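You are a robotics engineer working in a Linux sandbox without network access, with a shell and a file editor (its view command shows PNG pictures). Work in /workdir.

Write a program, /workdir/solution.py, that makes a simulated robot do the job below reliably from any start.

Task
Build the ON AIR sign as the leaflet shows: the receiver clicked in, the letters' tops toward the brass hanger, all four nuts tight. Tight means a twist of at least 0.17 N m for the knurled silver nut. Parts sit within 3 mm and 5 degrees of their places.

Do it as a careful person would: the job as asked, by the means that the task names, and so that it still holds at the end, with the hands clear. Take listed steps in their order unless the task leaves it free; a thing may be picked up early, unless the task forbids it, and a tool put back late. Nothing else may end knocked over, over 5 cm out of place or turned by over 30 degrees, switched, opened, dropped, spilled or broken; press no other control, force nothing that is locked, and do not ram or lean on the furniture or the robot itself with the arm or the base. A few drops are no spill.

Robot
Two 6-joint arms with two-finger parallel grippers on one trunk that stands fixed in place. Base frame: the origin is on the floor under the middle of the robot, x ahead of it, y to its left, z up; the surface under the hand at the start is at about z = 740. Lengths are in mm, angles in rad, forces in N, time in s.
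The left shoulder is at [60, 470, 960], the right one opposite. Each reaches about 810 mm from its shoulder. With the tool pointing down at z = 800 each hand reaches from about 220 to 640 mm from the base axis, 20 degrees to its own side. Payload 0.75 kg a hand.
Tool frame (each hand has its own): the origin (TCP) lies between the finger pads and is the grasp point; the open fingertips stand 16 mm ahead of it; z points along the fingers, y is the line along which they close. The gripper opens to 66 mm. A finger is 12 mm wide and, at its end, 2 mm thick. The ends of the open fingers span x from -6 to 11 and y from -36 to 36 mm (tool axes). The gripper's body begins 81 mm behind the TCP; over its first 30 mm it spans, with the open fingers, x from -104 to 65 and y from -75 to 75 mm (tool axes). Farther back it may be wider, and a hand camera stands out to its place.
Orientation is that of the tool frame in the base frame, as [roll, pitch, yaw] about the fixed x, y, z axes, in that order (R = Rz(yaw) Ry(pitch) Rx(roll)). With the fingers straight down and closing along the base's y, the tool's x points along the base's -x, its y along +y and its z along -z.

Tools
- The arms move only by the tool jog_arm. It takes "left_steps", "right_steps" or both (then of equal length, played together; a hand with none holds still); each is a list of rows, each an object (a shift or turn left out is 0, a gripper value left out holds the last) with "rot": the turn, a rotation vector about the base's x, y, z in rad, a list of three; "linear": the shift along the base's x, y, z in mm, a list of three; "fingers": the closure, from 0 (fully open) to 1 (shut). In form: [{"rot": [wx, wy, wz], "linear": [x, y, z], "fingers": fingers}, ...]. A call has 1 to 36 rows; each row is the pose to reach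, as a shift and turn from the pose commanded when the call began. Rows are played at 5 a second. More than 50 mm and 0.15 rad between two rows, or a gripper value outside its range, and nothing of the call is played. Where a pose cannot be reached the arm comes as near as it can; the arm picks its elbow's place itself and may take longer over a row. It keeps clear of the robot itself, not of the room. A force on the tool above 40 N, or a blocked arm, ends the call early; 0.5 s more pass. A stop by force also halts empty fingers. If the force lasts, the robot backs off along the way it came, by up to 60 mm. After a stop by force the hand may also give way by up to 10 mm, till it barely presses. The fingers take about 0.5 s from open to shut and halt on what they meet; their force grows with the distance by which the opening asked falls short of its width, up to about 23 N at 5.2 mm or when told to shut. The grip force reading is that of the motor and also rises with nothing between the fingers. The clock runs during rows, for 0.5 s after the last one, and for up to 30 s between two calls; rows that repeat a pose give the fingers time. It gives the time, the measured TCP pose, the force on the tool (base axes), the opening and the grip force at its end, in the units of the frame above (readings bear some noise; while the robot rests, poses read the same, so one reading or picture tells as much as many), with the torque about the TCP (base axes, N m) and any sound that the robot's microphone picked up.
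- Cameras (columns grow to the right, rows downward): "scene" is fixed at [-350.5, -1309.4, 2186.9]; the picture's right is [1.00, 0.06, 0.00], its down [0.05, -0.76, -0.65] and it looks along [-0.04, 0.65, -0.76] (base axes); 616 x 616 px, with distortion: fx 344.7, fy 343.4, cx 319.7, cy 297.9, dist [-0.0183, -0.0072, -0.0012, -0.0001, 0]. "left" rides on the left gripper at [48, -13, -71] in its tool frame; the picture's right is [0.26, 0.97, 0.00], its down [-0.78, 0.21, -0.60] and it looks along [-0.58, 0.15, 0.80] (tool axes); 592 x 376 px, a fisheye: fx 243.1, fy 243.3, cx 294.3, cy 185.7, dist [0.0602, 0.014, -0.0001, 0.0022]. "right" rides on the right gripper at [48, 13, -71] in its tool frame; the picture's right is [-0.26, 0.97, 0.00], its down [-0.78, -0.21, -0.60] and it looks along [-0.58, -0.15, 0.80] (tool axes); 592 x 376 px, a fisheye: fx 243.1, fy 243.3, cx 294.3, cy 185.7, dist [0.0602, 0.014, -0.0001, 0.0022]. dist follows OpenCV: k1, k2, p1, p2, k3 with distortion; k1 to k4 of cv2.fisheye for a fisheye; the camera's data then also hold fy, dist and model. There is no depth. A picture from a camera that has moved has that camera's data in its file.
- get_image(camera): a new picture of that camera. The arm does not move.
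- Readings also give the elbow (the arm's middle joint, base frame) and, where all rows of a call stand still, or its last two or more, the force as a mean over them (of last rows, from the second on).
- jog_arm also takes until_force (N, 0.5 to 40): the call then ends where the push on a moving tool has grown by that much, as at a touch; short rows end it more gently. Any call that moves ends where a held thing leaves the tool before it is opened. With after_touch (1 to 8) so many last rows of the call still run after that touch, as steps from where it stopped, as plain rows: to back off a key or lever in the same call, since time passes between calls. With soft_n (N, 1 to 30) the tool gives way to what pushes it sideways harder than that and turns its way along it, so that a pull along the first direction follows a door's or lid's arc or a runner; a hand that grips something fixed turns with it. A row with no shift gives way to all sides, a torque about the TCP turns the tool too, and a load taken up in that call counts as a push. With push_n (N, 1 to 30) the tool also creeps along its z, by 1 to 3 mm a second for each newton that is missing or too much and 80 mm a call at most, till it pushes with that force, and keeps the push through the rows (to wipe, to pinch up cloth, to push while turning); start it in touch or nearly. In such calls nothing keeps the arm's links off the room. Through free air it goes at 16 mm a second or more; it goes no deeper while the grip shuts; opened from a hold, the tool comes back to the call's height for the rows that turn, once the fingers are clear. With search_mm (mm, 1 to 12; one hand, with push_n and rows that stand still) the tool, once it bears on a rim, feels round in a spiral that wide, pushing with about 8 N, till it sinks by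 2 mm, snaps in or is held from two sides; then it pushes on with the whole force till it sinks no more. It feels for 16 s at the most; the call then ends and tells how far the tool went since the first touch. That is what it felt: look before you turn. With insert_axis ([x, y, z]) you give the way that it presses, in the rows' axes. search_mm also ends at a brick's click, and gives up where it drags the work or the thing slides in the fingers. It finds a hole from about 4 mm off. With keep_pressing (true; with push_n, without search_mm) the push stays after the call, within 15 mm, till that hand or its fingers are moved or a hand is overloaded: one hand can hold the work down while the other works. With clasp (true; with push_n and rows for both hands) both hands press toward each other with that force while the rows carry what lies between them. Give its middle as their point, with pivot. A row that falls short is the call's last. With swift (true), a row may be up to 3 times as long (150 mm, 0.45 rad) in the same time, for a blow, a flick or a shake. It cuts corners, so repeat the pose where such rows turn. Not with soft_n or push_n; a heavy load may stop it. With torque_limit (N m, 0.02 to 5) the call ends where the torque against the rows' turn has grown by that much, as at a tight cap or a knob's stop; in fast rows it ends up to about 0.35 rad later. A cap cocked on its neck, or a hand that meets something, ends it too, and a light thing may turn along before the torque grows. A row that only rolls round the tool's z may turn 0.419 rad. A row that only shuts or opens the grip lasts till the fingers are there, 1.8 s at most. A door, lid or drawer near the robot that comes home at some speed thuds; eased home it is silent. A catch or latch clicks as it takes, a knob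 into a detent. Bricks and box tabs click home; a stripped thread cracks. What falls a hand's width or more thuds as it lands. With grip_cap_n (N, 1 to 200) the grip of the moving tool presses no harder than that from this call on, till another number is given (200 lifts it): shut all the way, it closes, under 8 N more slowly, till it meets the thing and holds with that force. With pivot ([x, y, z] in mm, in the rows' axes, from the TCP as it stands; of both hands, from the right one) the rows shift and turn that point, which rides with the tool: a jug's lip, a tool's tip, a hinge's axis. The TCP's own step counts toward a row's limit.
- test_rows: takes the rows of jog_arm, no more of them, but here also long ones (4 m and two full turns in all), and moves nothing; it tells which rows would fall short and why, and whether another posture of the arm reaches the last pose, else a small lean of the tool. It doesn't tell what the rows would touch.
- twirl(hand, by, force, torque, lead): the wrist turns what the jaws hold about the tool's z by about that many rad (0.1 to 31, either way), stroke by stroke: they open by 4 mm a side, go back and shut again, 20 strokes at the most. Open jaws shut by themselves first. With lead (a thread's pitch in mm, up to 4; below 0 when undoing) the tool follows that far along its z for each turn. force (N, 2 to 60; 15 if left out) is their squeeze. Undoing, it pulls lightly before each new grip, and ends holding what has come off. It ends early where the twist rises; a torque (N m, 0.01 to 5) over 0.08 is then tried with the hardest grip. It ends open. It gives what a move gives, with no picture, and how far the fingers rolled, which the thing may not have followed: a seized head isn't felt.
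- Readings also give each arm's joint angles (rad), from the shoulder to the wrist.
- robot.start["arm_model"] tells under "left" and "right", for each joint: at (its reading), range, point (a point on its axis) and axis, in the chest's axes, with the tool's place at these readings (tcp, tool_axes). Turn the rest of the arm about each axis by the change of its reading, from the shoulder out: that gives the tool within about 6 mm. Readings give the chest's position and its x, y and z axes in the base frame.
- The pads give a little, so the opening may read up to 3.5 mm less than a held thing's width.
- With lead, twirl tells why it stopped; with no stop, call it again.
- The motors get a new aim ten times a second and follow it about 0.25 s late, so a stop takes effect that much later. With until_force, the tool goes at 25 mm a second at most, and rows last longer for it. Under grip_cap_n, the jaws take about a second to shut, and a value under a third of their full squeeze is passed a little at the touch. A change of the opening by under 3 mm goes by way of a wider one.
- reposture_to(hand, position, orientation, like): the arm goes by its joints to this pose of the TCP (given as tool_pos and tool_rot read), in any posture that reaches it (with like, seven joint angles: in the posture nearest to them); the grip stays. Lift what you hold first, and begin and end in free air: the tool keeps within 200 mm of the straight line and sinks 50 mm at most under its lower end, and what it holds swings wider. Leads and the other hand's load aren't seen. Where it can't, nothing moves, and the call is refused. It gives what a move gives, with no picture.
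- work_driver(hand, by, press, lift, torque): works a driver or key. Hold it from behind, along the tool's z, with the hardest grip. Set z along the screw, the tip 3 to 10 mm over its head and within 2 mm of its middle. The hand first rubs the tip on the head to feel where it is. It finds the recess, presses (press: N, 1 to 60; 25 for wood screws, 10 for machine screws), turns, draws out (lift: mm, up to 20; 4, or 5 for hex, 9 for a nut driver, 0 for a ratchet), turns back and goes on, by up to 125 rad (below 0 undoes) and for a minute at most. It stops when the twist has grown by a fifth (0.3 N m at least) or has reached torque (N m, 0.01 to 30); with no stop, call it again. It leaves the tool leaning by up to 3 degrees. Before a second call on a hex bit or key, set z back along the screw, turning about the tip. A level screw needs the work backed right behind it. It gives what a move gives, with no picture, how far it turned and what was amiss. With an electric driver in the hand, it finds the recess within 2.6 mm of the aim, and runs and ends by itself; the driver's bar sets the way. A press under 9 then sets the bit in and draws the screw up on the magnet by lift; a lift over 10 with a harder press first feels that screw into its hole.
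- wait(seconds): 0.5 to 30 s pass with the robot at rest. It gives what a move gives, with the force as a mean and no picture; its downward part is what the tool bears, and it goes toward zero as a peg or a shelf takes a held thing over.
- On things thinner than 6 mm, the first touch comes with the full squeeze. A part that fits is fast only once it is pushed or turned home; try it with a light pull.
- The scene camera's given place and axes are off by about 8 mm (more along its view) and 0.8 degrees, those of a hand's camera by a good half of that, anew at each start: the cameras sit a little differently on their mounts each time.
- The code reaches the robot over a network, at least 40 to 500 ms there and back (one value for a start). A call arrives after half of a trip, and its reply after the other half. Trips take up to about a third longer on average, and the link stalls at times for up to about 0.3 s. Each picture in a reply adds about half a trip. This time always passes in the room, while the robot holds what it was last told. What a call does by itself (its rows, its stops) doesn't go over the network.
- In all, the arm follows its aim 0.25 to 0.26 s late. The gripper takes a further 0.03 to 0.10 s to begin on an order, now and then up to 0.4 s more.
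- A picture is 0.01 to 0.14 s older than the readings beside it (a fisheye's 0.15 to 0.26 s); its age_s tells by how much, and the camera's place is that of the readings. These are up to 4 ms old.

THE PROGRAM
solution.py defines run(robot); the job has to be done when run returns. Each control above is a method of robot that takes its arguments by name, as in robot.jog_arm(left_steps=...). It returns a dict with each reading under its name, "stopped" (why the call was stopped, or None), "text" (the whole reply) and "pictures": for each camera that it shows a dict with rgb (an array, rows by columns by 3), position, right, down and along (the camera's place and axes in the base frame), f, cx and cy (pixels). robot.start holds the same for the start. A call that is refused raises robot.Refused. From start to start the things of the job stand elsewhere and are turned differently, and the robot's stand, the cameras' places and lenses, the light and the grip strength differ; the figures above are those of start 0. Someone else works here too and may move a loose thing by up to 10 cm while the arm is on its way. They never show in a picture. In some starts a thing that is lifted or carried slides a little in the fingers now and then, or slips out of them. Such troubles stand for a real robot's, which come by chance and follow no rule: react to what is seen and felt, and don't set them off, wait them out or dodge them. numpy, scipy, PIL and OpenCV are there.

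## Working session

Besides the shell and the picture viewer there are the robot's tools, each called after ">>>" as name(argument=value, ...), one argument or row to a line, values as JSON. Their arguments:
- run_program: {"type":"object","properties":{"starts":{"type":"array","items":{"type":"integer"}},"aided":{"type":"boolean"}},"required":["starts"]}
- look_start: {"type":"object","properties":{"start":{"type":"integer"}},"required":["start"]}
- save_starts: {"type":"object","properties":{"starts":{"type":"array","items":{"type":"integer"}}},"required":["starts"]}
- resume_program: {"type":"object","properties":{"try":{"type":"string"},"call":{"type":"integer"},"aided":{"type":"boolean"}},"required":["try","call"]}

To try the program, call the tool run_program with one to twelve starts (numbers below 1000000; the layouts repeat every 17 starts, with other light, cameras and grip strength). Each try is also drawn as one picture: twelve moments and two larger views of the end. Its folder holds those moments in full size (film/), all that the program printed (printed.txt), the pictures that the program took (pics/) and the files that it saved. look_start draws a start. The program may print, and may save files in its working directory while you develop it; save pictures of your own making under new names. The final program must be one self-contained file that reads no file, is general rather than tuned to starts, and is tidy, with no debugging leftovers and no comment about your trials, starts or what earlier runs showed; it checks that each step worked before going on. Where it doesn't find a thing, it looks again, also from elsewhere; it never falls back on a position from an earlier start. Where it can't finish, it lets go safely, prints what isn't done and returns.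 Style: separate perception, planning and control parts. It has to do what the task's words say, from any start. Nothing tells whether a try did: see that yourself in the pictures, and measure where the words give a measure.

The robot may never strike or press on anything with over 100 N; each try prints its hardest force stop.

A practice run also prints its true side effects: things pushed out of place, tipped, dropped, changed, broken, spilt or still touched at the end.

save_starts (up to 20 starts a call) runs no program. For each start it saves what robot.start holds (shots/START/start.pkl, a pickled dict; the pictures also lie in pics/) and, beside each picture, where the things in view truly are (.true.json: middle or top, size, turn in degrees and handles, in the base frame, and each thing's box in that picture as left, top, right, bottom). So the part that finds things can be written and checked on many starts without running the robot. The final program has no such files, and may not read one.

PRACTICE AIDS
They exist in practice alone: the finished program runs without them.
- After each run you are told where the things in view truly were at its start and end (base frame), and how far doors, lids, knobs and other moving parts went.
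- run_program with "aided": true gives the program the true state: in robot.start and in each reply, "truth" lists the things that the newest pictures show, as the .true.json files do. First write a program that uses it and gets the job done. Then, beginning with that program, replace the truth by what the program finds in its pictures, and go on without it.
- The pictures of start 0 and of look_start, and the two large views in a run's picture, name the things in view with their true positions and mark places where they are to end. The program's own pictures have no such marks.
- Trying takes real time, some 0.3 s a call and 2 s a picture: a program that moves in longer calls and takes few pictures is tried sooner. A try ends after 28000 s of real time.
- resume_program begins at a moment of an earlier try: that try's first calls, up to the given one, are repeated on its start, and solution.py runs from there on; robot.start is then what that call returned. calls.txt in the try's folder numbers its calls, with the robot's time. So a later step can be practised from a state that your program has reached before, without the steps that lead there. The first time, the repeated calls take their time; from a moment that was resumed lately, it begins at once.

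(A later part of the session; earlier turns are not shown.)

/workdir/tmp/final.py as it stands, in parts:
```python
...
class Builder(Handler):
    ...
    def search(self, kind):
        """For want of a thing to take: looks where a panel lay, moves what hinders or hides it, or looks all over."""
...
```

```bash
cd /workdir; awk 'NR>=1000' runs/025_start628/calls.txt | awk '{printf "%s:%s:%s ", $1,$2,substr($4,1,1)} END{print ""}' | fold -w 220 | head -50; ls runs/025_start628/pics | sed 's/_.*//' | sort -n | uniq | awk '$1>950' | tr '\n' ' '
```

```text
1000:1666.6:j 1001:1666.7:g 1002:1669.1:j 1003:1671.3:j 1004:1672.7:j 1005:1675.2:j 1006:1675.3:g 1007:1678.9:j 1008:1682.9:j 1009:1683.0:g 1010:1687.2:j 1011:1690.7:j 1012:1690.7:g 1013:1693.4:j 1014:1693.5:g 1015:1695.
9:j 1016:1696.0:g 1017:1697.6:j 1018:1699.1:j 1019:1699.2:g 1020:1700.8:j 1021:1702.4:j 1022:1703.8:j 1023:1706.5:j 1024:1706.6:g 1025:1712.9:j 1026:1713.0:g 1027:1714.6:j 1028:1714.7:g 1029:1716.3:j 1030:1717.9:j 1031:1
719.5:j 1032:1719.6:g 1033:1721.2:j 1034:1722.4:j 1035:1724.0:j 1036:1730.4:j 1037:1730.4:g 1038:1732.8:j 1039:1735.1:j 1040:1736.5:j 1041:1739.0:j 1042:1739.1:g 1043:1742.8:j 1044:1746.8:j 1045:1746.8:g 1046:1751.0:j 10
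47:1754.6:j 1048:1754.6:g 1049:1757.3:j 1050:1757.4:g 1051:1759.8:j 1052:1759.8:g 1053:1761.5:j 1054:1763.0:j 1055:1763.2:g 1056:1764.8:j 1057:1766.2:j 1058:1768.8:j 1059:1768.8:g 1060:1771.8:j 1061:1771.8:g 1062:1773.5:
j 1063:1773.5:g 1064:1775.2:j 1065:1776.8:j 1066:1778.3:j 1067:1778.4:g 1068:1780.1:j 1069:1781.6:j 1070:1782.7:j 1071:1784.3:j 1072:1787.1:j 1073:1787.2:g 1074:1789.7:j 1075:1791.9:j 1076:1793.3:j 1077:1795.8:j 1078:179
5.9:g 1079:1799.6:j 1080:1803.7:j 1081:1803.7:g 1082:1807.8:j 1083:1811.2:j 1084:1811.3:g 1085:1814.0:j 1086:1814.0:g 1087:1816.4:j 1088:1816.5:g 1089:1818.1:j 1090:1819.7:j 1091:1819.8:g 1092:1821.4:j 1093:1822.8:j 1094
:1825.3:j 1095:1825.4:g 1096:1833.1:j 1097:1833.2:g 1098:1834.8:j 1099:1835.1:g 1100:1836.7:j 1101:1838.3:j 1102:1839.9:j 1103:1839.9:g 1104:1841.6:j 1105:1842.9:j 1106:1844.5:j 1107:1851.1:j 1108:1852.9:j 1109:1852.9:g 
1110:1855.3:j 1111:1857.5:j 1112:1858.9:j 1113:1861.5:j 1114:1861.5:g 1115:1865.2:j 1116:1869.2:j 1117:1869.2:g 1118:1873.3:j 1119:1876.8:j 1120:1876.8:g 1121:1879.5:j 1122:1879.6:g 1123:1882.2:j 1124:1882.3:g 1125:1883.
9:j 1126:1884.0:g 1127:1885.4:j 1128:1888.2:j 1129:1888.3:g 1130:1892.8:j 1131:1892.8:g 1132:1894.6:j 1133:1894.6:g 1134:1896.4:j 1135:1897.9:j 1136:1899.5:j 1137:1899.6:g 1138:1901.2:j 1139:1902.8:j 1140:1904.4:j 1141:1
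904.4:g 1142:1905.7:j 1143:1907.3:j 1144:1911.7:j 1145:1911.7:g 1146:1914.2:j 1147:1916.3:j 1148:1917.7:j 1149:1920.3:j 1150:1920.4:g 1151:1924.0:j 1152:1928.0:j 1153:1928.1:g 1154:1932.4:j 1155:1936.0:j 1156:1936.1:g 11
57:1938.9:j 1158:1938.9:g 1159:1941.4:j 1160:1941.4:g 1161:1943.1:j 1162:1944.7:j 1163:1944.8:g 1164:1946.5:j 1165:1948.1:j 1166:1949.4:j 1167:1952.0:j 1168:1952.1:g 1169:1957.5:j 1170:1957.6:g 1171:1959.3:j 1172:1959.3:
g 1173:1961.0:j 1174:1962.5:j 1175:1964.1:j 1176:1964.2:g 1177:1965.8:j 1178:1967.0:j 1179:1968.6:j 1180:1974.0:j 1181:1974.0:g 1182:1976.6:j 1183:1978.8:j 1184:1980.1:j 1185:1982.7:j 1186:1982.8:g 1187:1986.4:j 1188:199
0.4:j 1189:1990.5:g 1190:1994.6:j 1191:1998.0:j 1192:1998.1:g 1193:2000.7:j 1194:2000.8:g 1195:2003.2:j 1196:2003.3:g 1197:2004.9:j 1198:2006.5:j 1199:2006.5:g 1200:2007.9:j 1201:2010.5:j 1202:2010.6:g 1203:2013.6:j 1204
:2013.6:g 1205:2015.3:j 1206:2015.3:g 1207:2017.0:j 1208:2018.6:j 1209:2020.1:j 1210:2020.2:g 1211:2021.9:j 1212:2023.4:j 1213:2025.0:j 1214:2025.1:g 1215:2026.3:j 1216:2027.9:j 1217:2030.7:j 1218:2030.8:g 1219:2033.2:j 
1220:2035.4:j 1221:2036.8:j 1222:2039.3:j 1223:2039.4:g 1224:2043.0:j 1225:2047.1:j 1226:2047.2:g 1227:2051.3:j 1228:2054.7:j 1229:2054.8:g 1230:2057.4:j 1231:2057.5:g 1232:2059.9:j 1233:2059.9:g 1234:2061.5:j 1235:2061.
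7:g 1236:2063.1:j 1237:2065.7:j 1238:2065.8:g 1239:2069.2:j 1240:2069.3:g 1241:2070.9:j 1242:2071.0:g 1243:2072.7:j 1244:2074.2:j 1245:2075.8:j 1246:2075.8:g 1247:2077.6:j 1248:2079.2:j 1249:2080.3:j 1250:2081.9:j 1251:2
085.5:j 1252:2085.6:g 1253:2088.1:j 1254:2090.3:j 1255:2091.7:j 1256:2094.3:j 1257:2094.3:g 1258:2098.0:j 1259:2102.0:j 1260:2102.1:g 1261:2106.2:j 1262:2109.8:j 1263:2109.9:g 1264:2112.5:j 1265:2112.6:g 1266:2115.0:j 12
67:2115.0:g 1268:2116.7:j 1269:2118.2:j 1270:2118.3:g 1271:2119.8:j 1272:2122.4:j 1273:2122.4:g 1274:2128.7:j 1275:2128.8:g 1276:2130.4:j 1277:2130.5:g 1278:2132.1:j 1279:2133.7:j 1280:2135.3:j 1281:2135.3:g 1282:2137.0:
j 1283:2138.6:j 1284:2139.7:j 1285:2141.2:j 1286:2147.4:j 1287:2147.5:g 1288:2149.9:j 1289:2152.1:j 1290:2153.4:j 1291:2156.2:j 1292:2156.3:g 1293:2159.9:j 1294:2163.9:j 1295:2164.0:g 1296:2168.1:j 1297:2171.5:j 1298:217
1.5:g 1299:2174.1:j 1300:2174.2:g 1301:2176.6:j 1302:2176.7:g 1303:2178.4:j 1304:2179.9:j 1305:2180.0:g 1306:2181.6:j 1307:2183.0:j 1308:2185.6:j 1309:2185.6:g 1310:2190.9:j 1311:2190.9:g 1312:2192.6:j 1313:2192.7:g 1314
:2194.3:j 1315:2195.9:j 1316:2197.5:j 1317:2197.5:g 1318:2199.2:j 1319:2201.0:j 1320:2202.5:j 1321:2202.6:g 1322:2203.9:j 1323:2205.6:j 1324:2210.9:j 1325:2211.0:g 1326:2213.4:j 1327:2215.6:j 1328:2217.0:j 1329:2219.6:j 
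1330:2219.6:g 1331:2223.3:j 1332:2227.3:j 1333:2227.3:g 1334:2231.4:j 1335:2234.8:j 1336:2234.9:g 1337:2237.6:j 1338:2237.6:g 1339:2240.0:j 1340:2240.1:g 1341:2241.7:j 1342:2243.3:j 1343:2243.5:g 1344:2245.1:j 1345:2246.
7:j 1346:2248.1:j 1347:2250.9:j 1348:2250.9:g 1349:2253.9:j 1350:2253.9:g 1351:2255.6:j 1352:2255.7:g 1353:2257.3:j 1354:2258.9:j 1355:2260.5:j 1356:2260.5:g 1357:2262.2:j 1358:2263.7:j 1359:2265.3:j 1360:2265.4:g 1361:2
266.7:j 1362:2268.2:j 1363:2271.0:j 1364:2271.1:g 1365:2273.5:j 1366:2275.9:j 1367:2277.2:j 1368:2279.9:j 1369:2280.0:g 1370:2283.6:j 1371:2287.6:j 1372:2287.7:g 1373:2291.8:j 1374:2295.2:j 1375:2295.2:g 1376:2297.8:j 13
77:2297.9:g 1378:2300.3:j 1379:2300.4:g 1380:2302.0:j 1381:2303.8:j 1382:2303.8:g 1383:2305.4:j 1384:2307.0:j 1385:2308.4:j 1386:2310.9:j 1387:2311.0:g 1388:2317.3:j 1389:2317.3:g 1390:2319.0:j 1391:2319.0:g 1392:2320.7:
j 1393:2322.2:j 1394:2323.8:j 1395:2323.9:g 1396:2325.6:j 1397:2326.9:j 1398:2328.6:j 1399:2334.8:j 1400:2334.8:g 1401:2337.2:j 1402:2339.4:j 1403:2340.8:j 1404:2343.4:j 1405:2343.4:g 1406:2347.1:j 1407:2351.1:j 1408:235
1.1:g 1409:2355.2:j 1410:2358.6:j 1411:2358.7:g 1412:2361.3:j 1413:2361.4:g 1414:2363.8:j 1415:2364.0:g 1416:2365.4:j 1417:2368.2:j 1418:2368.4:g 1419:2373.0:j 1420:2373.0:g 1421:2374.7:j 1422:2374.7:g 1423:2376.4:j 1424
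:2378.0:j 1425:2379.5:j 1426:2379.6:g 1427:2381.3:j 1428:2382.9:j 1429:2384.1:j 1430:2385.6:j 1431:2390.1:j 1432:2390.1:g 1433:2392.6:j 1434:2394.7:j 1435:2396.1:j 1436:2398.9:j 1437:2398.9:g 1438:2402.6:j 1439:2406.6:j 
1440:2406.7:g 1441:2410.8:j 1442:2414.3:j 1443:2414.3:g 1444:2417.0:j 1445:2417.0:g 1446:2419.4:j 1447:2419.5:g 1448:2421.1:j 1449:2422.7:j 1450:2422.7:g 1451:2424.6:j 1452:2426.1:j 1453:2427.5:j 1454:2430.1:j 1455:2430.
1:g 1456:2433.0:j 1457:2433.1:g 1458:2434.7:j 1459:2434.8:g 1460:2436.4:j 1461:2438.0:j 1462:2439.6:j 1463:2439.6:g 1464:2441.3:j 1465:2442.9:j 1466:2444.1:j 1467:2445.7:j 1468:2448.7:j 1469:2448.7:g 1470:2451.2:j 1471:2
453.3:j 1472:2454.7:j 1473:2457.3:j 1474:2457.3:g 1475:2461.0:j 1476:2465.2:j 1477:2465.3:g 1478:2469.4:j 1479:2472.8:j 1480:2472.9:g 1481:2475.5:j 1482:2475.6:g 1483:2478.0:j 1484:2478.1:g 1485:2479.5:j 1486:2482.2:j 14
87:2482.3:g 1488:2485.8:j 1489:2485.8:g 1490:2487.5:j 1491:2487.6:g 1492:2489.2:j 1493:2490.8:j 1494:2492.3:j 1495:2492.4:g 1496:2494.0:j 1497:2495.6:j 1498:2496.8:j 1499:2498.6:j 1500:2501.9:j 1501:2502.0:g 1502:2504.4:
j 1503:2506.7:j 1504:2508.1:j 1505:2510.7:j 1506:2510.7:g 1507:2514.4:j 1508:2518.4:j 1509:2518.4:g 1510:2522.5:j 1511:2525.9:j 1512:2526.0:g 1513:2528.7:j 1514:2528.7:g 1515:2531.1:j 1516:2531.2:g 1517:2532.8:j 1518:253
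4.4:j 1519:2534.5:g 1520:2536.2:j 1521:2537.9:j 1522:2539.2:j 1523:2541.8:j 1524:2541.9:g 1525:2547.2:j 1526:2547.2:g 1527:2548.8:j 1528:2548.9:g 1529:2550.6:j 1530:2552.1:j 1531:2554.0:j 1532:2554.1:g 1533:2555.7:j 1534
:2557.3:j 1535:2558.4:j 1536:2560.0:j 1537:2565.4:j 1538:2565.4:g 1539:2567.9:j 1540:2570.0:j 1541:2571.4:j 1542:2574.2:j 1543:2574.2:g 1544:2575.7:j 1545:2579.3:j 
951 953 955 957 959 968 971 973 975 977 981 983 985 989 994 1000 1003 1006 1008 1010 1013 1015 1017 1021 1025 1029 1034 1037 1040 1042 1044 1046 1051 1053 1055 1059 1065 1070 1073 1076 1078 1080 1083 1088 1090 1092 1096 1102 1107 1110 1113 1115 1117 1120 1124 1126 1128 1132 1138 1143 1146 1149 1151 1153 1156 1161 1163 1165 1169 1175 1180 1183 1186 1188 1190 1192 1195 1197 1199 1203 1207 1211 1217 1220 1223 1225 1227 1230 1235 1237 1239 1243 1248 1253 1256 1259 1261 1263 1266 1269 1271 1273 1277 1282 1286 1291 1294 1297 1299 1301 1303 1306 1308 1310 1314 1320 1325 1328 1331 1333 1335 1338 1341 1344 1346 1350 1356 1361 1364 1367 1369 1371 1374 1378 1380 1382 1386 1390 1394 1399 1402 1405 1407 1409 1413 1418 1420 1422 1426 1430 1434 1439 1442 1445 1447 1449 1452 1457 1459 1461 1465 1470 1475 1478 1481 1484 1486 1489 1491 1493 1497 1503 1508 1511 1514 1516 1518 1521 1526 1528 1530 1534 1540 1545 1548 1551 1553 1555 1558 1561 1563 1567 1573 1578 1581 1584 1586 1588 1591 1596 1598 1600 1604 1610 1615 
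```

```bash
cd /workdir; cat src/g_plan.py
```

```text
# =====================================================================================
# Planning
# =====================================================================================

def corners(a, half, centre=(0, 0)):
    signs = np.array([(1, 1), (-1, 1), (-1, -1), (1, -1)])
    return carry(a, np.c_[centre + signs * half, np.zeros(4)])


def board_corners(board):
    return np.vstack([corners(board, PANEL), corners(board, *HANGER)])


GRID_POINTS = np.stack(np.meshgrid(*[np.arange(BENCH[0][i], BENCH[1][i], GRID) for i in (0, 1)]), -1)


def cells(points):
    cell = np.round((np.asarray(points)[..., :2] - BENCH[0]) / GRID).astype(np.int32)
    return np.clip(cell, 0, np.subtract(GRID_POINTS.shape[1::-1], 1)).astype(np.int32)


def value_at(grid, points):
    cell = cells(points)
    return grid[cell[..., 1], cell[..., 0]]


def hull_mask(points):
    return cv2.fillConvexPoly(np.zeros(GRID_POINTS.shape[:2], np.uint8), cv2.convexHull(cells(points)), 1) > 0


def disc_mask(xy, radius):
    return norm(GRID_POINTS - xy, axis=2) < radius


def distance_to(mask):
    return GRID * cv2.distanceTransform((~mask).astype(np.uint8), cv2.DIST_L2, 5)


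class Relief:
    """The height of whatever stands on the table, on a grid."""

    def __init__(self, scene, board, without=()):
        self.height = np.full(GRID_POINTS.shape[:2], TABLE, np.float32)
        self._widened = {}
        for rest, (half, centre) in itertools.product(scene.rests.values(), REST_BARS):
            self._box(rest, half, centre)
        for thing in scene.things():
            if thing not in without:
                self._add(thing.kind, thing.pose)
        if board is not None:
            self._add("board", board)
            for kind, stud in scene.fitted:
                self._add(kind, board @ seat_pose(kind, stud))

    def _box(self, a, half, centre=(0, 0), above=0.0):
        inside = hull_mask(corners(a, half, centre))
        slope = -a[:2, 2] / a[2, 2]
        top = a[2, 3] + above + (GRID_POINTS[inside] - a[:2, 3]) @ slope
        self.height[inside] = np.maximum(self.height[inside], top)

    def _disc(self, centre, radius):
        inside = hull_mask(edge_circle(centre, radius, ANY, 16)[:, :3])
        self.height[inside] = np.maximum(self.height[inside], centre[2])

    def _add(self, kind, a):
        if kind in ROUND:
            self._disc(a[:3, 3], RADIUS[kind])
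        elif kind == "receiver":
            self._box(a, RECEIVER)
        elif kind == "frame":
            for sign in (-1, 1):
                self._box(a, (PANEL[0], 14), (0, 61 * sign))
                self._box(a, (14, PANEL[1]), (86 * sign, 0))
        elif kind == "plate":
            self._box(a, PANEL)
            self._box(a, (62, 55), above=13)
        else:
            self._box(a, PANEL)
            self._box(a, *HANGER)
            for stud in STUDS:
                self._disc(carry(a, np.r_[stud, STUD_HEIGHT]), STUD_RADIUS)

    def _within(self, points, margin):
        """The greatest height within `margin` of each point."""
        if margin not in self._widened:
            size = 2 * int(round(margin / GRID)) + 1
            self._widened[margin] = cv2.dilate(self.height, cv2.getStructuringElement(cv2.MORPH_ELLIPSE, (size, size)))
        return value_at(self._widened[margin], points)

    def clearance(self, points, margin):
        """How far the lowest of these points lies above what is within `margin` of it."""
        return float((points[:, 2] - self._within(points, margin)).min())

    def hides(self, eye, points):
        """Which of these points can't be seen from the eye."""
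        rays = points + np.linspace(0, 0.8, 40)[:, None, None] * (eye - points)
        return (rays[..., 2] < self._within(rays, 8)).any(axis=0)


@functools.lru_cache(maxsize=None)
def gripper_points(gap, camera=True):
    fingers = [(np.array(hull, float) + (0, gap / 2, 0)) * (1, side, 1) for side in (-1, 1) for hull in FINGER_HULLS[:2]]
    points = [np.linspace(a, b, int(norm(a - b) / 4) + 2) for hull in fingers for a, b in itertools.combinations(hull, 2)]
    for low, high in [BODY_BOX, CAMERA_BOX] if camera else [BODY_BOX]:
        grid = np.stack(np.meshgrid(*[np.linspace(a, b, int((b - a) / 9) + 2) for a, b in zip(low, high)]), -1)
        points.append(grid.reshape(-1, 3))
    return np.vstack(points)


def stand_gap(tool):
    """How far the open gripper keeps from the robot's stand."""
    points = carry(tool, gripper_points(OPEN, camera=False))
    return np.maximum(points[:, 0] - STAND_FRONT, points[:, 2] - STAND_TOP).min()


def load_points(load):
    """Points on the underside of a held thing, in the tool's axes."""
    if load.kind in PANELS:
        flat = [(x, y, -SHEET) for x in np.linspace(-100, 100, 21) for y in np.linspace(-75, 75, 16)]
        return carry(load.pose, flat)
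    foot = -HEIGHT[load.kind] * UP
    return carry(load.pose, np.vstack([edge_circle(foot, RADIUS[load.kind], ANY, 16)[:, :3], foot]))


def pinch(xy, tips, yaw, lean=0.0, along=2.5):
    """The tool's pose with the pads' point `along` over xy and the fingertips' lowest corner at height `tips`."""
    height = tips + (FINGERTIP - 10) * np.cos(lean) + 6.5 * np.sin(lean)
    return tool_pose([xy[0], xy[1], height], yaw, lean) @ pose([-along, 0, -10.0])


@dataclass
class Grasp:
    """`grip` is the tool's pose in the axes of the thing."""
    hand: str
    grip: np.ndarray
    width: float
    opening: float
    cost: float = 0.0


# The frame is taken by the middle of a long bar, the plate by the letter I: (grip, width, opening).
PANEL_GRIPS = {"frame": [(pinch((0, 61 * side), -9.8, yaw, lean), 28.0, 46.0)
                         for side in (-1, 1) for yaw in (0, np.pi) for lean in (0, 0.25, 0.5)],
               "plate": [(pinch((0, -12), 2.0, yaw, lean), 2 * LETTER_RADIUS, 18.0)
                         for yaw in (np.pi / 2, -np.pi / 2) for lean in (0, 0.2, 0.4, 0.58)]}


def cheapest(options):
    """Of (cost, choice) pairs, the choice with the least finite cost, or None."""
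    cost, choice = min(options, key=lambda option: option[0], default=(np.inf, None))
    return choice if np.isfinite(cost) else None


class Planner:
    """Chooses grasps, places and paths."""

    EASY_REACH, FULL_REACH = 520.0, 590.0
    LEANS = (0.0, 0.15, 0.3, 0.45, 0.58, 0.68, 0.76, 0.84, 0.91)
    YAWS = np.arange(24) * np.pi / 12
    # Where upright pads take a part: along the tool's x, and the fingertips' height over the part's foot.
    PINCH = {"long": (2.5, 10.0), "short": (2.5, 3.5), "nut": (0.2, 3.0), "receiver": (2.5, 8.0)}

    def __init__(self, calibration, scene):
        self.calibration, self.scene = calibration, scene

    def relief(self, *without):
        return Relief(self.scene, self.calibration.board(), without)

    def distance(self, hand, xy):
        return norm(np.asarray(xy)[..., :2] - self.calibration.kinematics[hand].shoulder[:2], axis=-1)

    def nearer_hand(self, xy):
        return min(HANDS, key=lambda hand: self.distance(hand, xy))

    def strain(self, hand, tool, rises=(0.0, 80.0)):
        """How awkward a pose is for an arm, also when raised by each of `rises`; infinite where out of reach."""
        kinematics, worst = self.calibration.kinematics[hand], 0.0
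        for rise in rises:
            stretch = norm(tool[:3, 3] + rise * UP - kinematics.HAND * tool[:3, 2] - kinematics.shoulder)
            if stretch > self.FULL_REACH + (6 if rise else 0):
                return np.inf
            q = self.calibration.joints(hand, raised(tool, rise))
            if not kinematics.allows(q):
                return np.inf
            gap = np.inf if rise or tool[0, 3] > 360 else stand_gap(kinematics.forward(q))
            if gap < -2:
                return np.inf
            worst = max(worst, (max(0.0, stretch - self.EASY_REACH) / 45) ** 2 + 0.08 * q[5] ** 2 + q[3] ** 2
                        + max(0.0, 12 - gap) / 3)
        return worst + 2 * sum(other == hand and norm(tool[:2, 3] - a[:2, 3]) < 35 and norm(tool[:3, :3] - a[:3, :3]) < 0.45
                               for other, a in self.scene.mishaps)

    @staticmethod
    def crowding(relief, tool, opening):
        """0 where the open gripper has ample room in this pose, infinite where it has none."""
        points = carry(tool, gripper_points(round(opening)))
        for margin, cost in ((12, 0.0), (8, 0.7), (4, 2.5), (2, 6.0)):
            if relief.clearance(points, margin) > 0.3:
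                return cost
        return np.inf

    def _grasp(self, hand, thing, tool, width, relief):
        cost, room = self.strain(hand, tool), 0
        if np.isfinite(cost):
            crowding, room = min((self.crowding(relief, tool, min(width + room, OPEN)) + extra, room)
                                 for room, extra in ((18, 0), (11, 1)))
            cost += crowding
        return cost, Grasp(hand, inverse(thing) @ tool, width, min(width + room, OPEN), cost)

    def part_grasp(self, hand, part, lean, relief):
        """The best way to take a small part from the table with this hand and lean, or None."""
        if part.kind == "receiver":
            ways = [(yaw_of(part.pose) + k * np.pi / 2, 2 * RECEIVER[1 - k % 2]) for k in range(0, 4, 1 if lean else 2)]
        else:
            ways = [(yaw, 2 * RADIUS[part.kind]) for yaw in self.YAWS]
        along, tips = self.PINCH[part.kind] if lean == 0 else (2.5, 3.0 + 0.5 * (HEIGHT[part.kind] - 14))
        tips += part.pose[2, 3] - HEIGHT[part.kind]
        return cheapest(self._grasp(hand, part.pose, pinch(part.xy, tips, yaw, lean, along), width, relief)
                        for yaw, width in ways)

    def panel_grasps(self, panel):
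        """All ways to take a panel where it lies. The frame is gripped no deeper than there is room under it."""
        grasps, relief = [], self.relief(panel)
        for grip, width, opening in PANEL_GRIPS[panel.kind]:
            lift = max(0.0, 0.8 - relief.clearance(carry(panel.pose @ grip, gripper_points(round(opening))), 2))
            for hand in HANDS:
                cost = self.strain(hand, panel.pose @ grip) + 12 * lean_of(grip) + lift / 3
                if lift < (6.5 if panel.kind == "frame" else 2) and np.isfinite(cost):
                    grasps.append(Grasp(hand, raised(grip, lift), width, opening, cost))
        return grasps

    def grasp_towards(self, kind, grasps, place):
        """Of a panel's grasps, the one that best suits this place too (the frame goes either way round), or None."""
        places = [place, place @ pose(axes=rot_z(np.pi))][:2 if kind == "frame" else 1]
        costs = [grasp.cost + min(self.strain(grasp.hand, a @ grasp.grip, (0, 45)) for a in places) for grasp in grasps]
        return cheapest((cost, replace(grasp, cost=cost)) for cost, grasp in zip(costs, grasps))

    def panel_grasp(self, panel):
        """The grasp by which a panel can be both taken and fitted, or None."""
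        return self.grasp_towards(panel.kind, self.panel_grasps(panel), self.calibration.board() @ seat_pose(panel.kind))

    def board_grasp(self, board, goal):
        """A hold on the socket's walls, or on the fitted plate, by which the board can be slid to the goal; or None."""
        relief, options = Relief(self.scene, board, self.scene.parts), []
        if self.scene.has("plate"):
            for hand, (grip, width, opening) in itertools.product(HANDS, PANEL_GRIPS["plate"]):
                grip = seat_pose("plate") @ grip
                options.append((self.strain(hand, board @ grip), Grasp(hand, grip, width, opening)))
        else:
            for hand, lean, k in itertools.product(HANDS, self.LEANS[:-2], range(4)):
                tool = board @ pinch(SOCKET_AT, 1.0, k * np.pi / 2, lean)
                cost, grasp = self._grasp(hand, board, tool, 2 * SOCKET_OUTER[1 - k % 2], relief)
                options.append((cost + 0.5 * (k % 2), grasp))
        way = [blend(board, goal, share) for share in np.linspace(0.15, 1, 7)]
        return cheapest((cost + max(self.strain(grasp.hand, a @ grasp.grip) for a in way) + 6 * lean_of(grasp.grip), grasp)
                        for cost, grasp in options if np.isfinite(cost))

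    def reaches(self, board):
        """How far each stud, and the socket, lies from the nearer shoulder."""
        places = carry(board, np.c_[np.vstack([STUDS, SOCKET_AT]), np.zeros(5)])
        return np.min([self.distance(hand, places) for hand in HANDS], axis=0)

    def brink(self, board):
        """How far the board lies from the table's near edge; its hanger may stand over."""
        return min(corners(board, PANEL)[:, 0].min() - self.scene.edge, board_corners(board)[:, 0].min() - STAND_FRONT)

    def board_in_reach(self, reach):
        board = self.calibration.board()
        return self.reaches(board).max() < reach and self.brink(board) > -10

    def site_cost(self, board, panel_grasps):
        """How awkward it is to build the sign with the board here."""
        reach, brink = self.reaches(board), self.brink(board)
        if reach.max() > 562 or brink < 0:
            return np.inf
        grasps = [self.grasp_towards(kind, ways, board @ seat_pose(kind)) for kind, ways in panel_grasps.items()]
        socket = carry(board, seat_pose("receiver")[:3, 3])
        handovers = sum(self.distance(self.nearer_hand(part.xy), socket) > 565 for part in self.scene.loose("receiver"))
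        return (((np.maximum(reach[:4] - 490, 0) / 45) ** 2).sum() + max(0, 30 - brink) / 12 + handovers
                + sum(grasp.cost if grasp else 20 for grasp in grasps))

    @staticmethod
    def sweep(route):
        """The part of the table that the board passes over as it is slid from each of these poses to the next."""
        return np.any([hull_mask(np.vstack([board_corners(blend(a, b, share)) for share in np.linspace(0, 1, 5)]))
                       for a, b in zip(route, route[1:])], axis=0)

    def in_the_way(self, sweep):
        """The loose things that the board would meet."""
        room = distance_to(sweep & ~hull_mask(board_corners(self.calibration.board())))
        return ([part for part in self.scene.parts if value_at(room, part.xy) < RADIUS[part.kind] + 13]
                + [panel for panel in self.scene.panels.values() if value_at(room, load_points(panel)).min() < 8])

    def route(self):
        """The board's poses from where it lies to where both arms together reach all of it from above; or None."""
        board = self.calibration.board()
        rests = Relief(self.scene, None, self.scene.things()).height > TABLE
        blocked = (distance_to(rests) < 7) & (distance_to(hull_mask(board_corners(board))) > 3)
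        goals = [level_pose((x, y), board[2, 3], yaw_of(board) + turn) for x in range(290, 400, 12)
                 for y in range(-60, 61, 20) for turn in np.radians(np.arange(-90, 91, 15))]
        options, panel_grasps = [], {kind: self.panel_grasps(panel) for kind, panel in self.scene.panels.items()}
        for goal in goals:
            cost = self.site_cost(goal, panel_grasps)
            if np.isfinite(cost):
                sweep = self.sweep([board, goal])
                clearing = sum(6 if thing.kind in PANELS else 1.2 for thing in self.in_the_way(sweep))
                turning = 1.5 * abs(step_between(board, goal)[5])
                options.append((cost + clearing + turning + 50 * (blocked & sweep).any(), goal))
        goals = [goal for _, goal in sorted(options, key=lambda option: option[0])[:90:3]]
        routes = [[board, goal] for goal in goals]
        routes += [[board, level_pose(blend(board, goal, share)[:2, 3], board[2, 3], yaw_of(board)), goal]
                   for goal in goals for share in (0.8, 0.6)]
        return next((route for route in routes if not (blocked & self.sweep(route)).any()
                     and all(self.brink(b) > -10 and self.board_grasp(a, b) for a, b in zip(route, route[1:]))), None)

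    def hands_for(self, kind, stud):
        """The hands that reach a part's place from above."""
        xy = carry(self.calibration.board(), seat_pose(kind, stud)[:3, 3])
        return [hand for hand in HANDS if self.distance(hand, xy) < 578] or [self.nearer_hand(xy)]

    def next_part(self, kind, studs):
        """The easiest (part, grasp, stud) that one upright hand can see through, or None."""
        options = []
        for part in self.scene.loose(kind):
            relief = self.relief(part)
            grasps = {hand: self.part_grasp(hand, part, 0.0, relief) for hand in HANDS}
            for stud in studs:
                xy = carry(self.calibration.board(), seat_pose(kind, stud)[:3, 3])
                options += [(grasps[hand].cost + self.distance(hand, xy) / 100 + 3 * self.scene.misses_at(part.xy),
                             (part, grasps[hand], stud)) for hand in self.hands_for(kind, stud) if grasps[hand]]
        return cheapest(options)

    def hindrances(self, part):
        """The things without one of which this part could be taken, the nearest first."""
        others = [thing for thing in self.scene.things() if thing is not part]
        for thing in sorted(others, key=lambda thing: norm(thing.xy - part.xy)):
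            relief = self.relief(part, thing)
            if norm(thing.xy - part.xy) < 250 and any(self.part_grasp(hand, part, lean, relief)
                                                      for hand in HANDS for lean in self.LEANS):
                yield thing

    def taker(self, part):
        """The hand on whose side parts of this kind are scarcer."""
        others = [self.nearer_hand(other.xy) for other in self.scene.loose(part.kind) if other is not part]
        return min(HANDS, key=lambda hand: (others.count(hand), self.distance(hand, part.xy)))

    def panel_aside(self, panel, keep_free):
        """A grasp and a better place for a panel, on its rest or on the table, away from `keep_free`; or None."""
        relief, kind, rest = self.relief(panel), panel.kind, self.scene.rests.get(panel.kind)
        room, grasps = distance_to(~self.scene.bare | (relief.height > TABLE)), self.panel_grasps(panel)
        places = [level_pose((x, y), TABLE + SHEET, turn * np.pi / 4)
                  for x in range(290, 600, 30) for y in range(-480, 481, 30) for turn in range(8)]
        places = [a for a in places if value_at(room, load_points(Thing(kind, a))).min() > 10]
        if rest is not None:
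            on_rest = [rest @ level_pose((x, y), SHEET, turn * np.pi / 2)
                       for x in (-25, 0, 25) for y in (-35, 0, 35) for turn in range(4)]
            places += [a for a in on_rest if relief.clearance(load_points(Thing(kind, a)), 6) > -1.5]
        options, seat = [], self.calibration.board() @ seat_pose(kind)
        for place in places:
            onward = min(self.strain(hand, place @ grip) + self.strain(hand, seat @ grip, (0, 45)) + 12 * lean_of(grip)
                         for hand in HANDS for grip, _, _ in PANEL_GRIPS[kind])
            covered = 0 if keep_free is None else hull_mask(corners(place, np.add(PANEL, 15)))[keep_free].mean()
            cost = min(onward, 20) + 25 * covered + 8 * (covered > 0)
            options += [(cost + grasp.cost + self.strain(grasp.hand, place @ grasp.grip), (grasp, place))
                        for grasp in grasps]
        return cheapest(options)

    def transfer(self, part, taker, keep_free=None):
        """A grasp, and a place for the part from which `taker` can fetch it (or nearer to that); or None."""
        relief = self.relief(part)
        room = distance_to(~self.scene.bare | (relief.height > TABLE))[::4, ::4] - RADIUS[part.kind]
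        if keep_free is None:
            room *= self.distance(taker, GRID_POINTS[::4, ::4]) < max(self.distance(taker, part.xy) - 30, 540)
        else:
            room = np.minimum(room, distance_to(keep_free)[::4, ::4] - RADIUS[part.kind] - 6)
        spots, room = GRID_POINTS[::4, ::4][room > 14], room[room > 14]
        reach = self.distance(taker, spots)
        costs = (np.maximum(32 - room, 0) / 5 + np.maximum(reach - 510, 0) / 25 + 8 * (reach > 570)
                 + np.maximum(330 - reach, 0) / 25 + np.maximum(250 - spots[:, 0], 0) / 15
                 + norm(spots - part.xy, axis=1) / 300)
        for xy in [part.xy] + self.scene.misses:
            costs[norm(spots - xy, axis=1) < 25] = np.inf
        options = []
        for hand, lean in itertools.product(HANDS, self.LEANS):
            grasp = self.part_grasp(hand, part, lean, relief)
            if grasp is None:
                continue
            beyond = np.maximum(self.distance(hand, spots) - 200 * np.sin(lean) - self.EASY_REACH, 0)
            ranked = np.argsort(costs + np.where(beyond < 62, (beyond / 45) ** 2, np.inf))
            for spot, yaw in itertools.product(ranked[[k * k for k in range(14) if k * k < len(ranked)]], self.YAWS[::2]):
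                place = level_pose(spots[spot], part.pose[2, 3], yaw)
                cost = grasp.cost + 4 * lean + costs[spot] + self.strain(hand, place @ grasp.grip)
                if np.isfinite(cost):
                    options.append((cost + self.crowding(relief, place @ grasp.grip, grasp.opening), (grasp, place)))
        return cheapest(options)

    def seat_for(self, hand, load, stud):
        """The held part's place on the board, turned to suit the arm and the camera; or None."""
        board, relief, options = self.calibration.board(), self.relief(), []
        for spin in self.YAWS if load.kind in ROUND else (0,) if load.kind == "plate" else (0, np.pi):
            seat = seat_pose(load.kind, stud) @ pose(axes=rot_z(spin))
            tool = seat @ inverse(load.pose)
            cost = self.strain(hand, board @ tool, (0, 45))
            if stud is not None and np.isfinite(cost):
                cost += 3 * norm(tool[:2, 0] + (0, np.sign(STUDS[stud][1])))
                cost += min(self.crowding(relief, board @ raised(tool, 6), 32), 8) / 2
                if self.scene.has("nut", stud):
                    cost += 20 * np.maximum(0.75 - self.roll_window(hand, board @ tool, stud), 0).sum()
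                elif load.kind == "nut":
                    room = self.calibration.kinematics[hand].roll_room(self.calibration.joints(hand, board @ tool))
                    cost += 3 * np.maximum(np.subtract((2.0, 0.8), room), 0).sum()
            options.append((cost, seat))
        return cheapest(options)

    def roll_window(self, hand, tool, stud):
        """How far open fingers round a nut can turn clockwise, and anticlockwise, and still keep off the letters."""
        room = self.calibration.kinematics[hand].roll_room(self.calibration.joints(hand, tool))
        letters = SPINE[norm(SPINE - STUDS[stud], axis=1) < 31] - STUDS[stud]
        closing = yaw_of(inverse(self.calibration.board()) @ tool) + np.pi / 2
        ahead = (closing - np.arctan2(letters[:, 1], letters[:, 0])) % np.pi
        clear = [turn.min(initial=np.inf) - 0.55 for turn in (ahead, np.pi - ahead)]
        return np.minimum(np.subtract(room, (0.6, 0)), clear)

    def reach_for(self, kind, stud, tips, along):
        """A hand, and its pose in the board's axes with the fingertips' point `along` at `tips` over a fitted part."""
        hand = self.nearer_hand(carry(self.calibration.board(), seat_pose(kind, stud)[:3, 3]))
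        part = inverse(pinch((0, 0), tips, 0.0, along=along))
        seat = self.seat_for(hand, Thing(kind, part), stud)
        return hand, None if seat is None else seat @ inverse(part)

    def viewpoint(self, xy, turn=0.0):
        """A hand and a pose from which its camera sees the table round this spot."""
        hand = self.nearer_hand(xy)
        shoulder, far = self.calibration.kinematics[hand].shoulder[:2], self.distance(hand, xy)
        outward = (xy - shoulder) / far
        heading = np.arctan2(outward[1], outward[0]) + turn
        offset = xy - 25 * np.array([np.cos(heading), np.sin(heading)]) - shoulder
        position = shoulder + offset / norm(offset) * np.clip(norm(offset), 240, 540)
        return hand, tool_pose([*position, 915], heading, 0.0 if far < 570 or turn else 0.2)

    def path(self, hand, start, goal, points, relief):
        """Tool poses from start to goal: up, across above everything, and down. None where out of reach."""
        ends = [self.calibration.joints(hand, tool) for tool in (start, goal)]
        if any(q is None for q in ends):
            return None
        across = []
        for share in np.linspace(0, 1, 25):
            tool = self.calibration.tool(hand, ends[0] + share * (ends[1] - ends[0]))
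            across.append(raised(tool, start[2, 3] + share * (goal[2, 3] - start[2, 3]) - tool[2, 3]))
        lowest = np.array([tool[2, 3] + 14 - relief.clearance(carry(tool, points), 16) for tool in across])
        lowest = np.maximum(lowest, [STAND_TOP + 30 if stand_gap(tool) < 8 else 0 for tool in across])
        if all(tool[2, 3] >= low for tool, low in zip(across, lowest)):
            return across
        level = max(lowest.max(), min(start[2, 3], goal[2, 3]))
        return [start] + [raised(tool, max(0.0, level - tool[2, 3])) for tool in across] + [goal]
```

```bash
cd /workdir; awk 'NR>=880 && NR<1000' runs/025_start628/calls.txt | awk '{printf "%s:%s:%s ", $1,$2,substr($4,1,1)} END{print ""}' | fold -w 220; cat > mont.py <<'E'
import sys,glob,re,cv2,numpy as np
d,a,b=sys.argv[1],int(sys.argv[2]),int(sys.argv[3]); out=sys.argv[4]; cols=int(sys.argv[5]) if len(sys.argv)>5 else 5
fs=sorted([(int(re.search(r'/(\d+)_',f[len(d):]).group(1)),f) for f in glob.glob(d+'/pics/*.png')])
fs=[(n,f) for n,f in fs if a<=n<=b and 'scene' not in f]
ims=[]
for n,f in fs:
    im=cv2.imread(f)[60:330,140:460]
    cv2.putText(im,f"{n}{f.split('_')[-1][0]}",(4,18),0,0.6,(0,255,255),2); ims.append(im)
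while len(ims)%cols: ims.append(np.zeros_like(ims[0]))
cv2.imwrite(out,np.vstack([np.hstack(ims[i:i+cols]) for i in range(0,len(ims),cols)]))
print(len(fs))
E
python mont.py runs/025_start628 950 1046 m1.png 5; cat runs/025_start628/pics/1003_right.json
```

```text
880:1455.7:j 881:1455.8:g 882:1460.1:j 883:1463.9:j 884:1464.0:g 885:1468.8:j 886:1468.9:g 887:1475.0:j 888:1480.1:j 889:1480.2:g 890:1485.0:j 891:1485.1:g 892:1488.4:j 893:1488.4:g 894:1489.9:j 895:1490.0:g 896:1492.4:j
 897:1492.5:g 898:1493.9:j 899:1496.9:j 900:1499.4:j 901:1501.8:j 902:1503.2:j 903:1504.8:j 904:1507.2:j 905:1509.1:j 906:1509.2:g 907:1513.6:j 908:1517.2:j 909:1517.3:g 910:1520.0:j 911:1520.0:g 912:1522.5:j 913:1522.5:
g 914:1524.1:j 915:1524.2:g 916:1525.8:j 917:1527.2:j 918:1529.8:j 919:1529.9:g 920:1534.5:j 921:1534.5:g 922:1536.2:j 923:1536.3:g 924:1538.0:j 925:1539.6:j 926:1541.2:j 927:1541.2:g 928:1542.9:j 929:1544.2:j 930:1545.9
:j 931:1550.6:j 932:1550.7:g 933:1553.1:j 934:1555.3:j 935:1556.7:j 936:1559.2:j 937:1559.3:g 938:1562.9:j 939:1567.2:j 940:1567.2:g 941:1571.4:j 942:1575.0:j 943:1575.1:g 944:1577.8:j 945:1577.9:g 946:1580.3:j 947:1580.
4:g 948:1581.8:j 949:1584.4:j 950:1584.4:g 951:1589.9:j 952:1590.0:g 953:1591.7:j 954:1591.7:g 955:1593.3:j 956:1594.9:j 957:1596.5:j 958:1596.6:g 959:1598.2:j 960:1599.8:j 961:1601.4:j 962:1601.4:g 963:1602.7:j 964:1604
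.3:j 965:1609.7:j 966:1609.8:g 967:1612.2:j 968:1614.4:j 969:1615.8:j 970:1618.3:j 971:1618.4:g 972:1622.0:j 973:1626.1:j 974:1626.2:g 975:1630.3:j 976:1633.9:j 977:1634.1:g 978:1636.8:j 979:1636.8:g 980:1639.2:j 981:163
9.3:g 982:1640.9:j 983:1641.0:g 984:1642.7:j 985:1644.1:j 986:1646.7:j 987:1646.7:g 988:1650.2:j 989:1650.2:g 990:1651.9:j 991:1652.0:g 992:1653.6:j 993:1655.2:j 994:1656.7:j 995:1656.8:g 996:1658.5:j 997:1660.0:j 998:16
61.3:j 999:1663.0:j 
32cat: runs/025_start628/pics/1003_right.json: No such file or directory
```

View /workdir/m1.png

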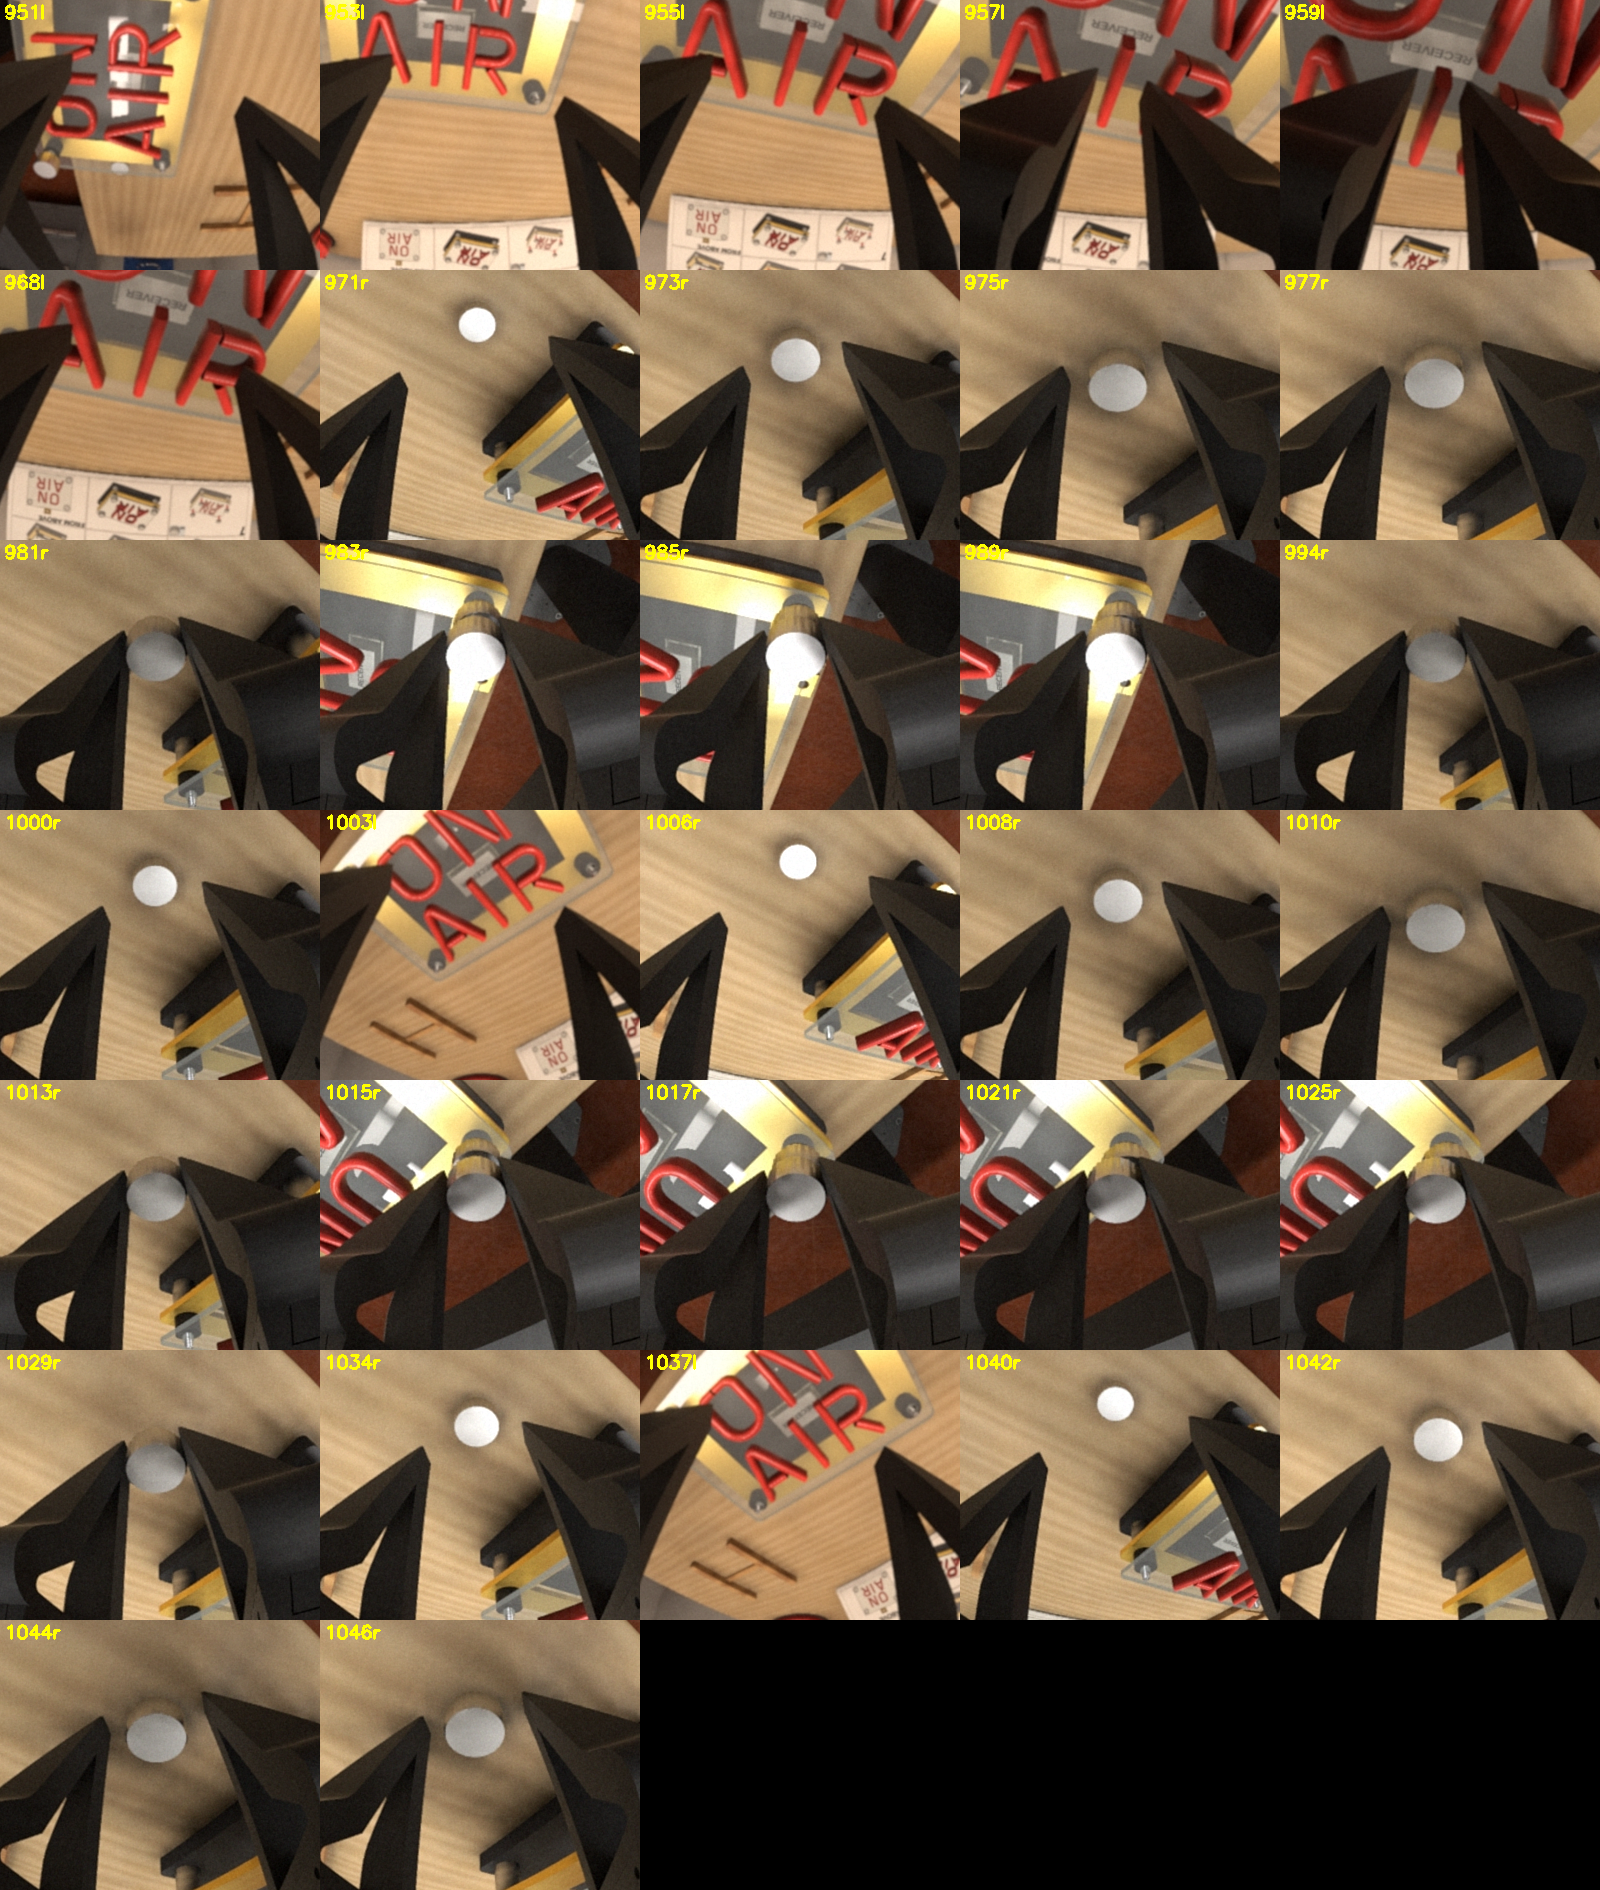

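```bash
cd /workdir; python mont.py runs/025_start628 895 951 m1.png 5
```

```text
19
```

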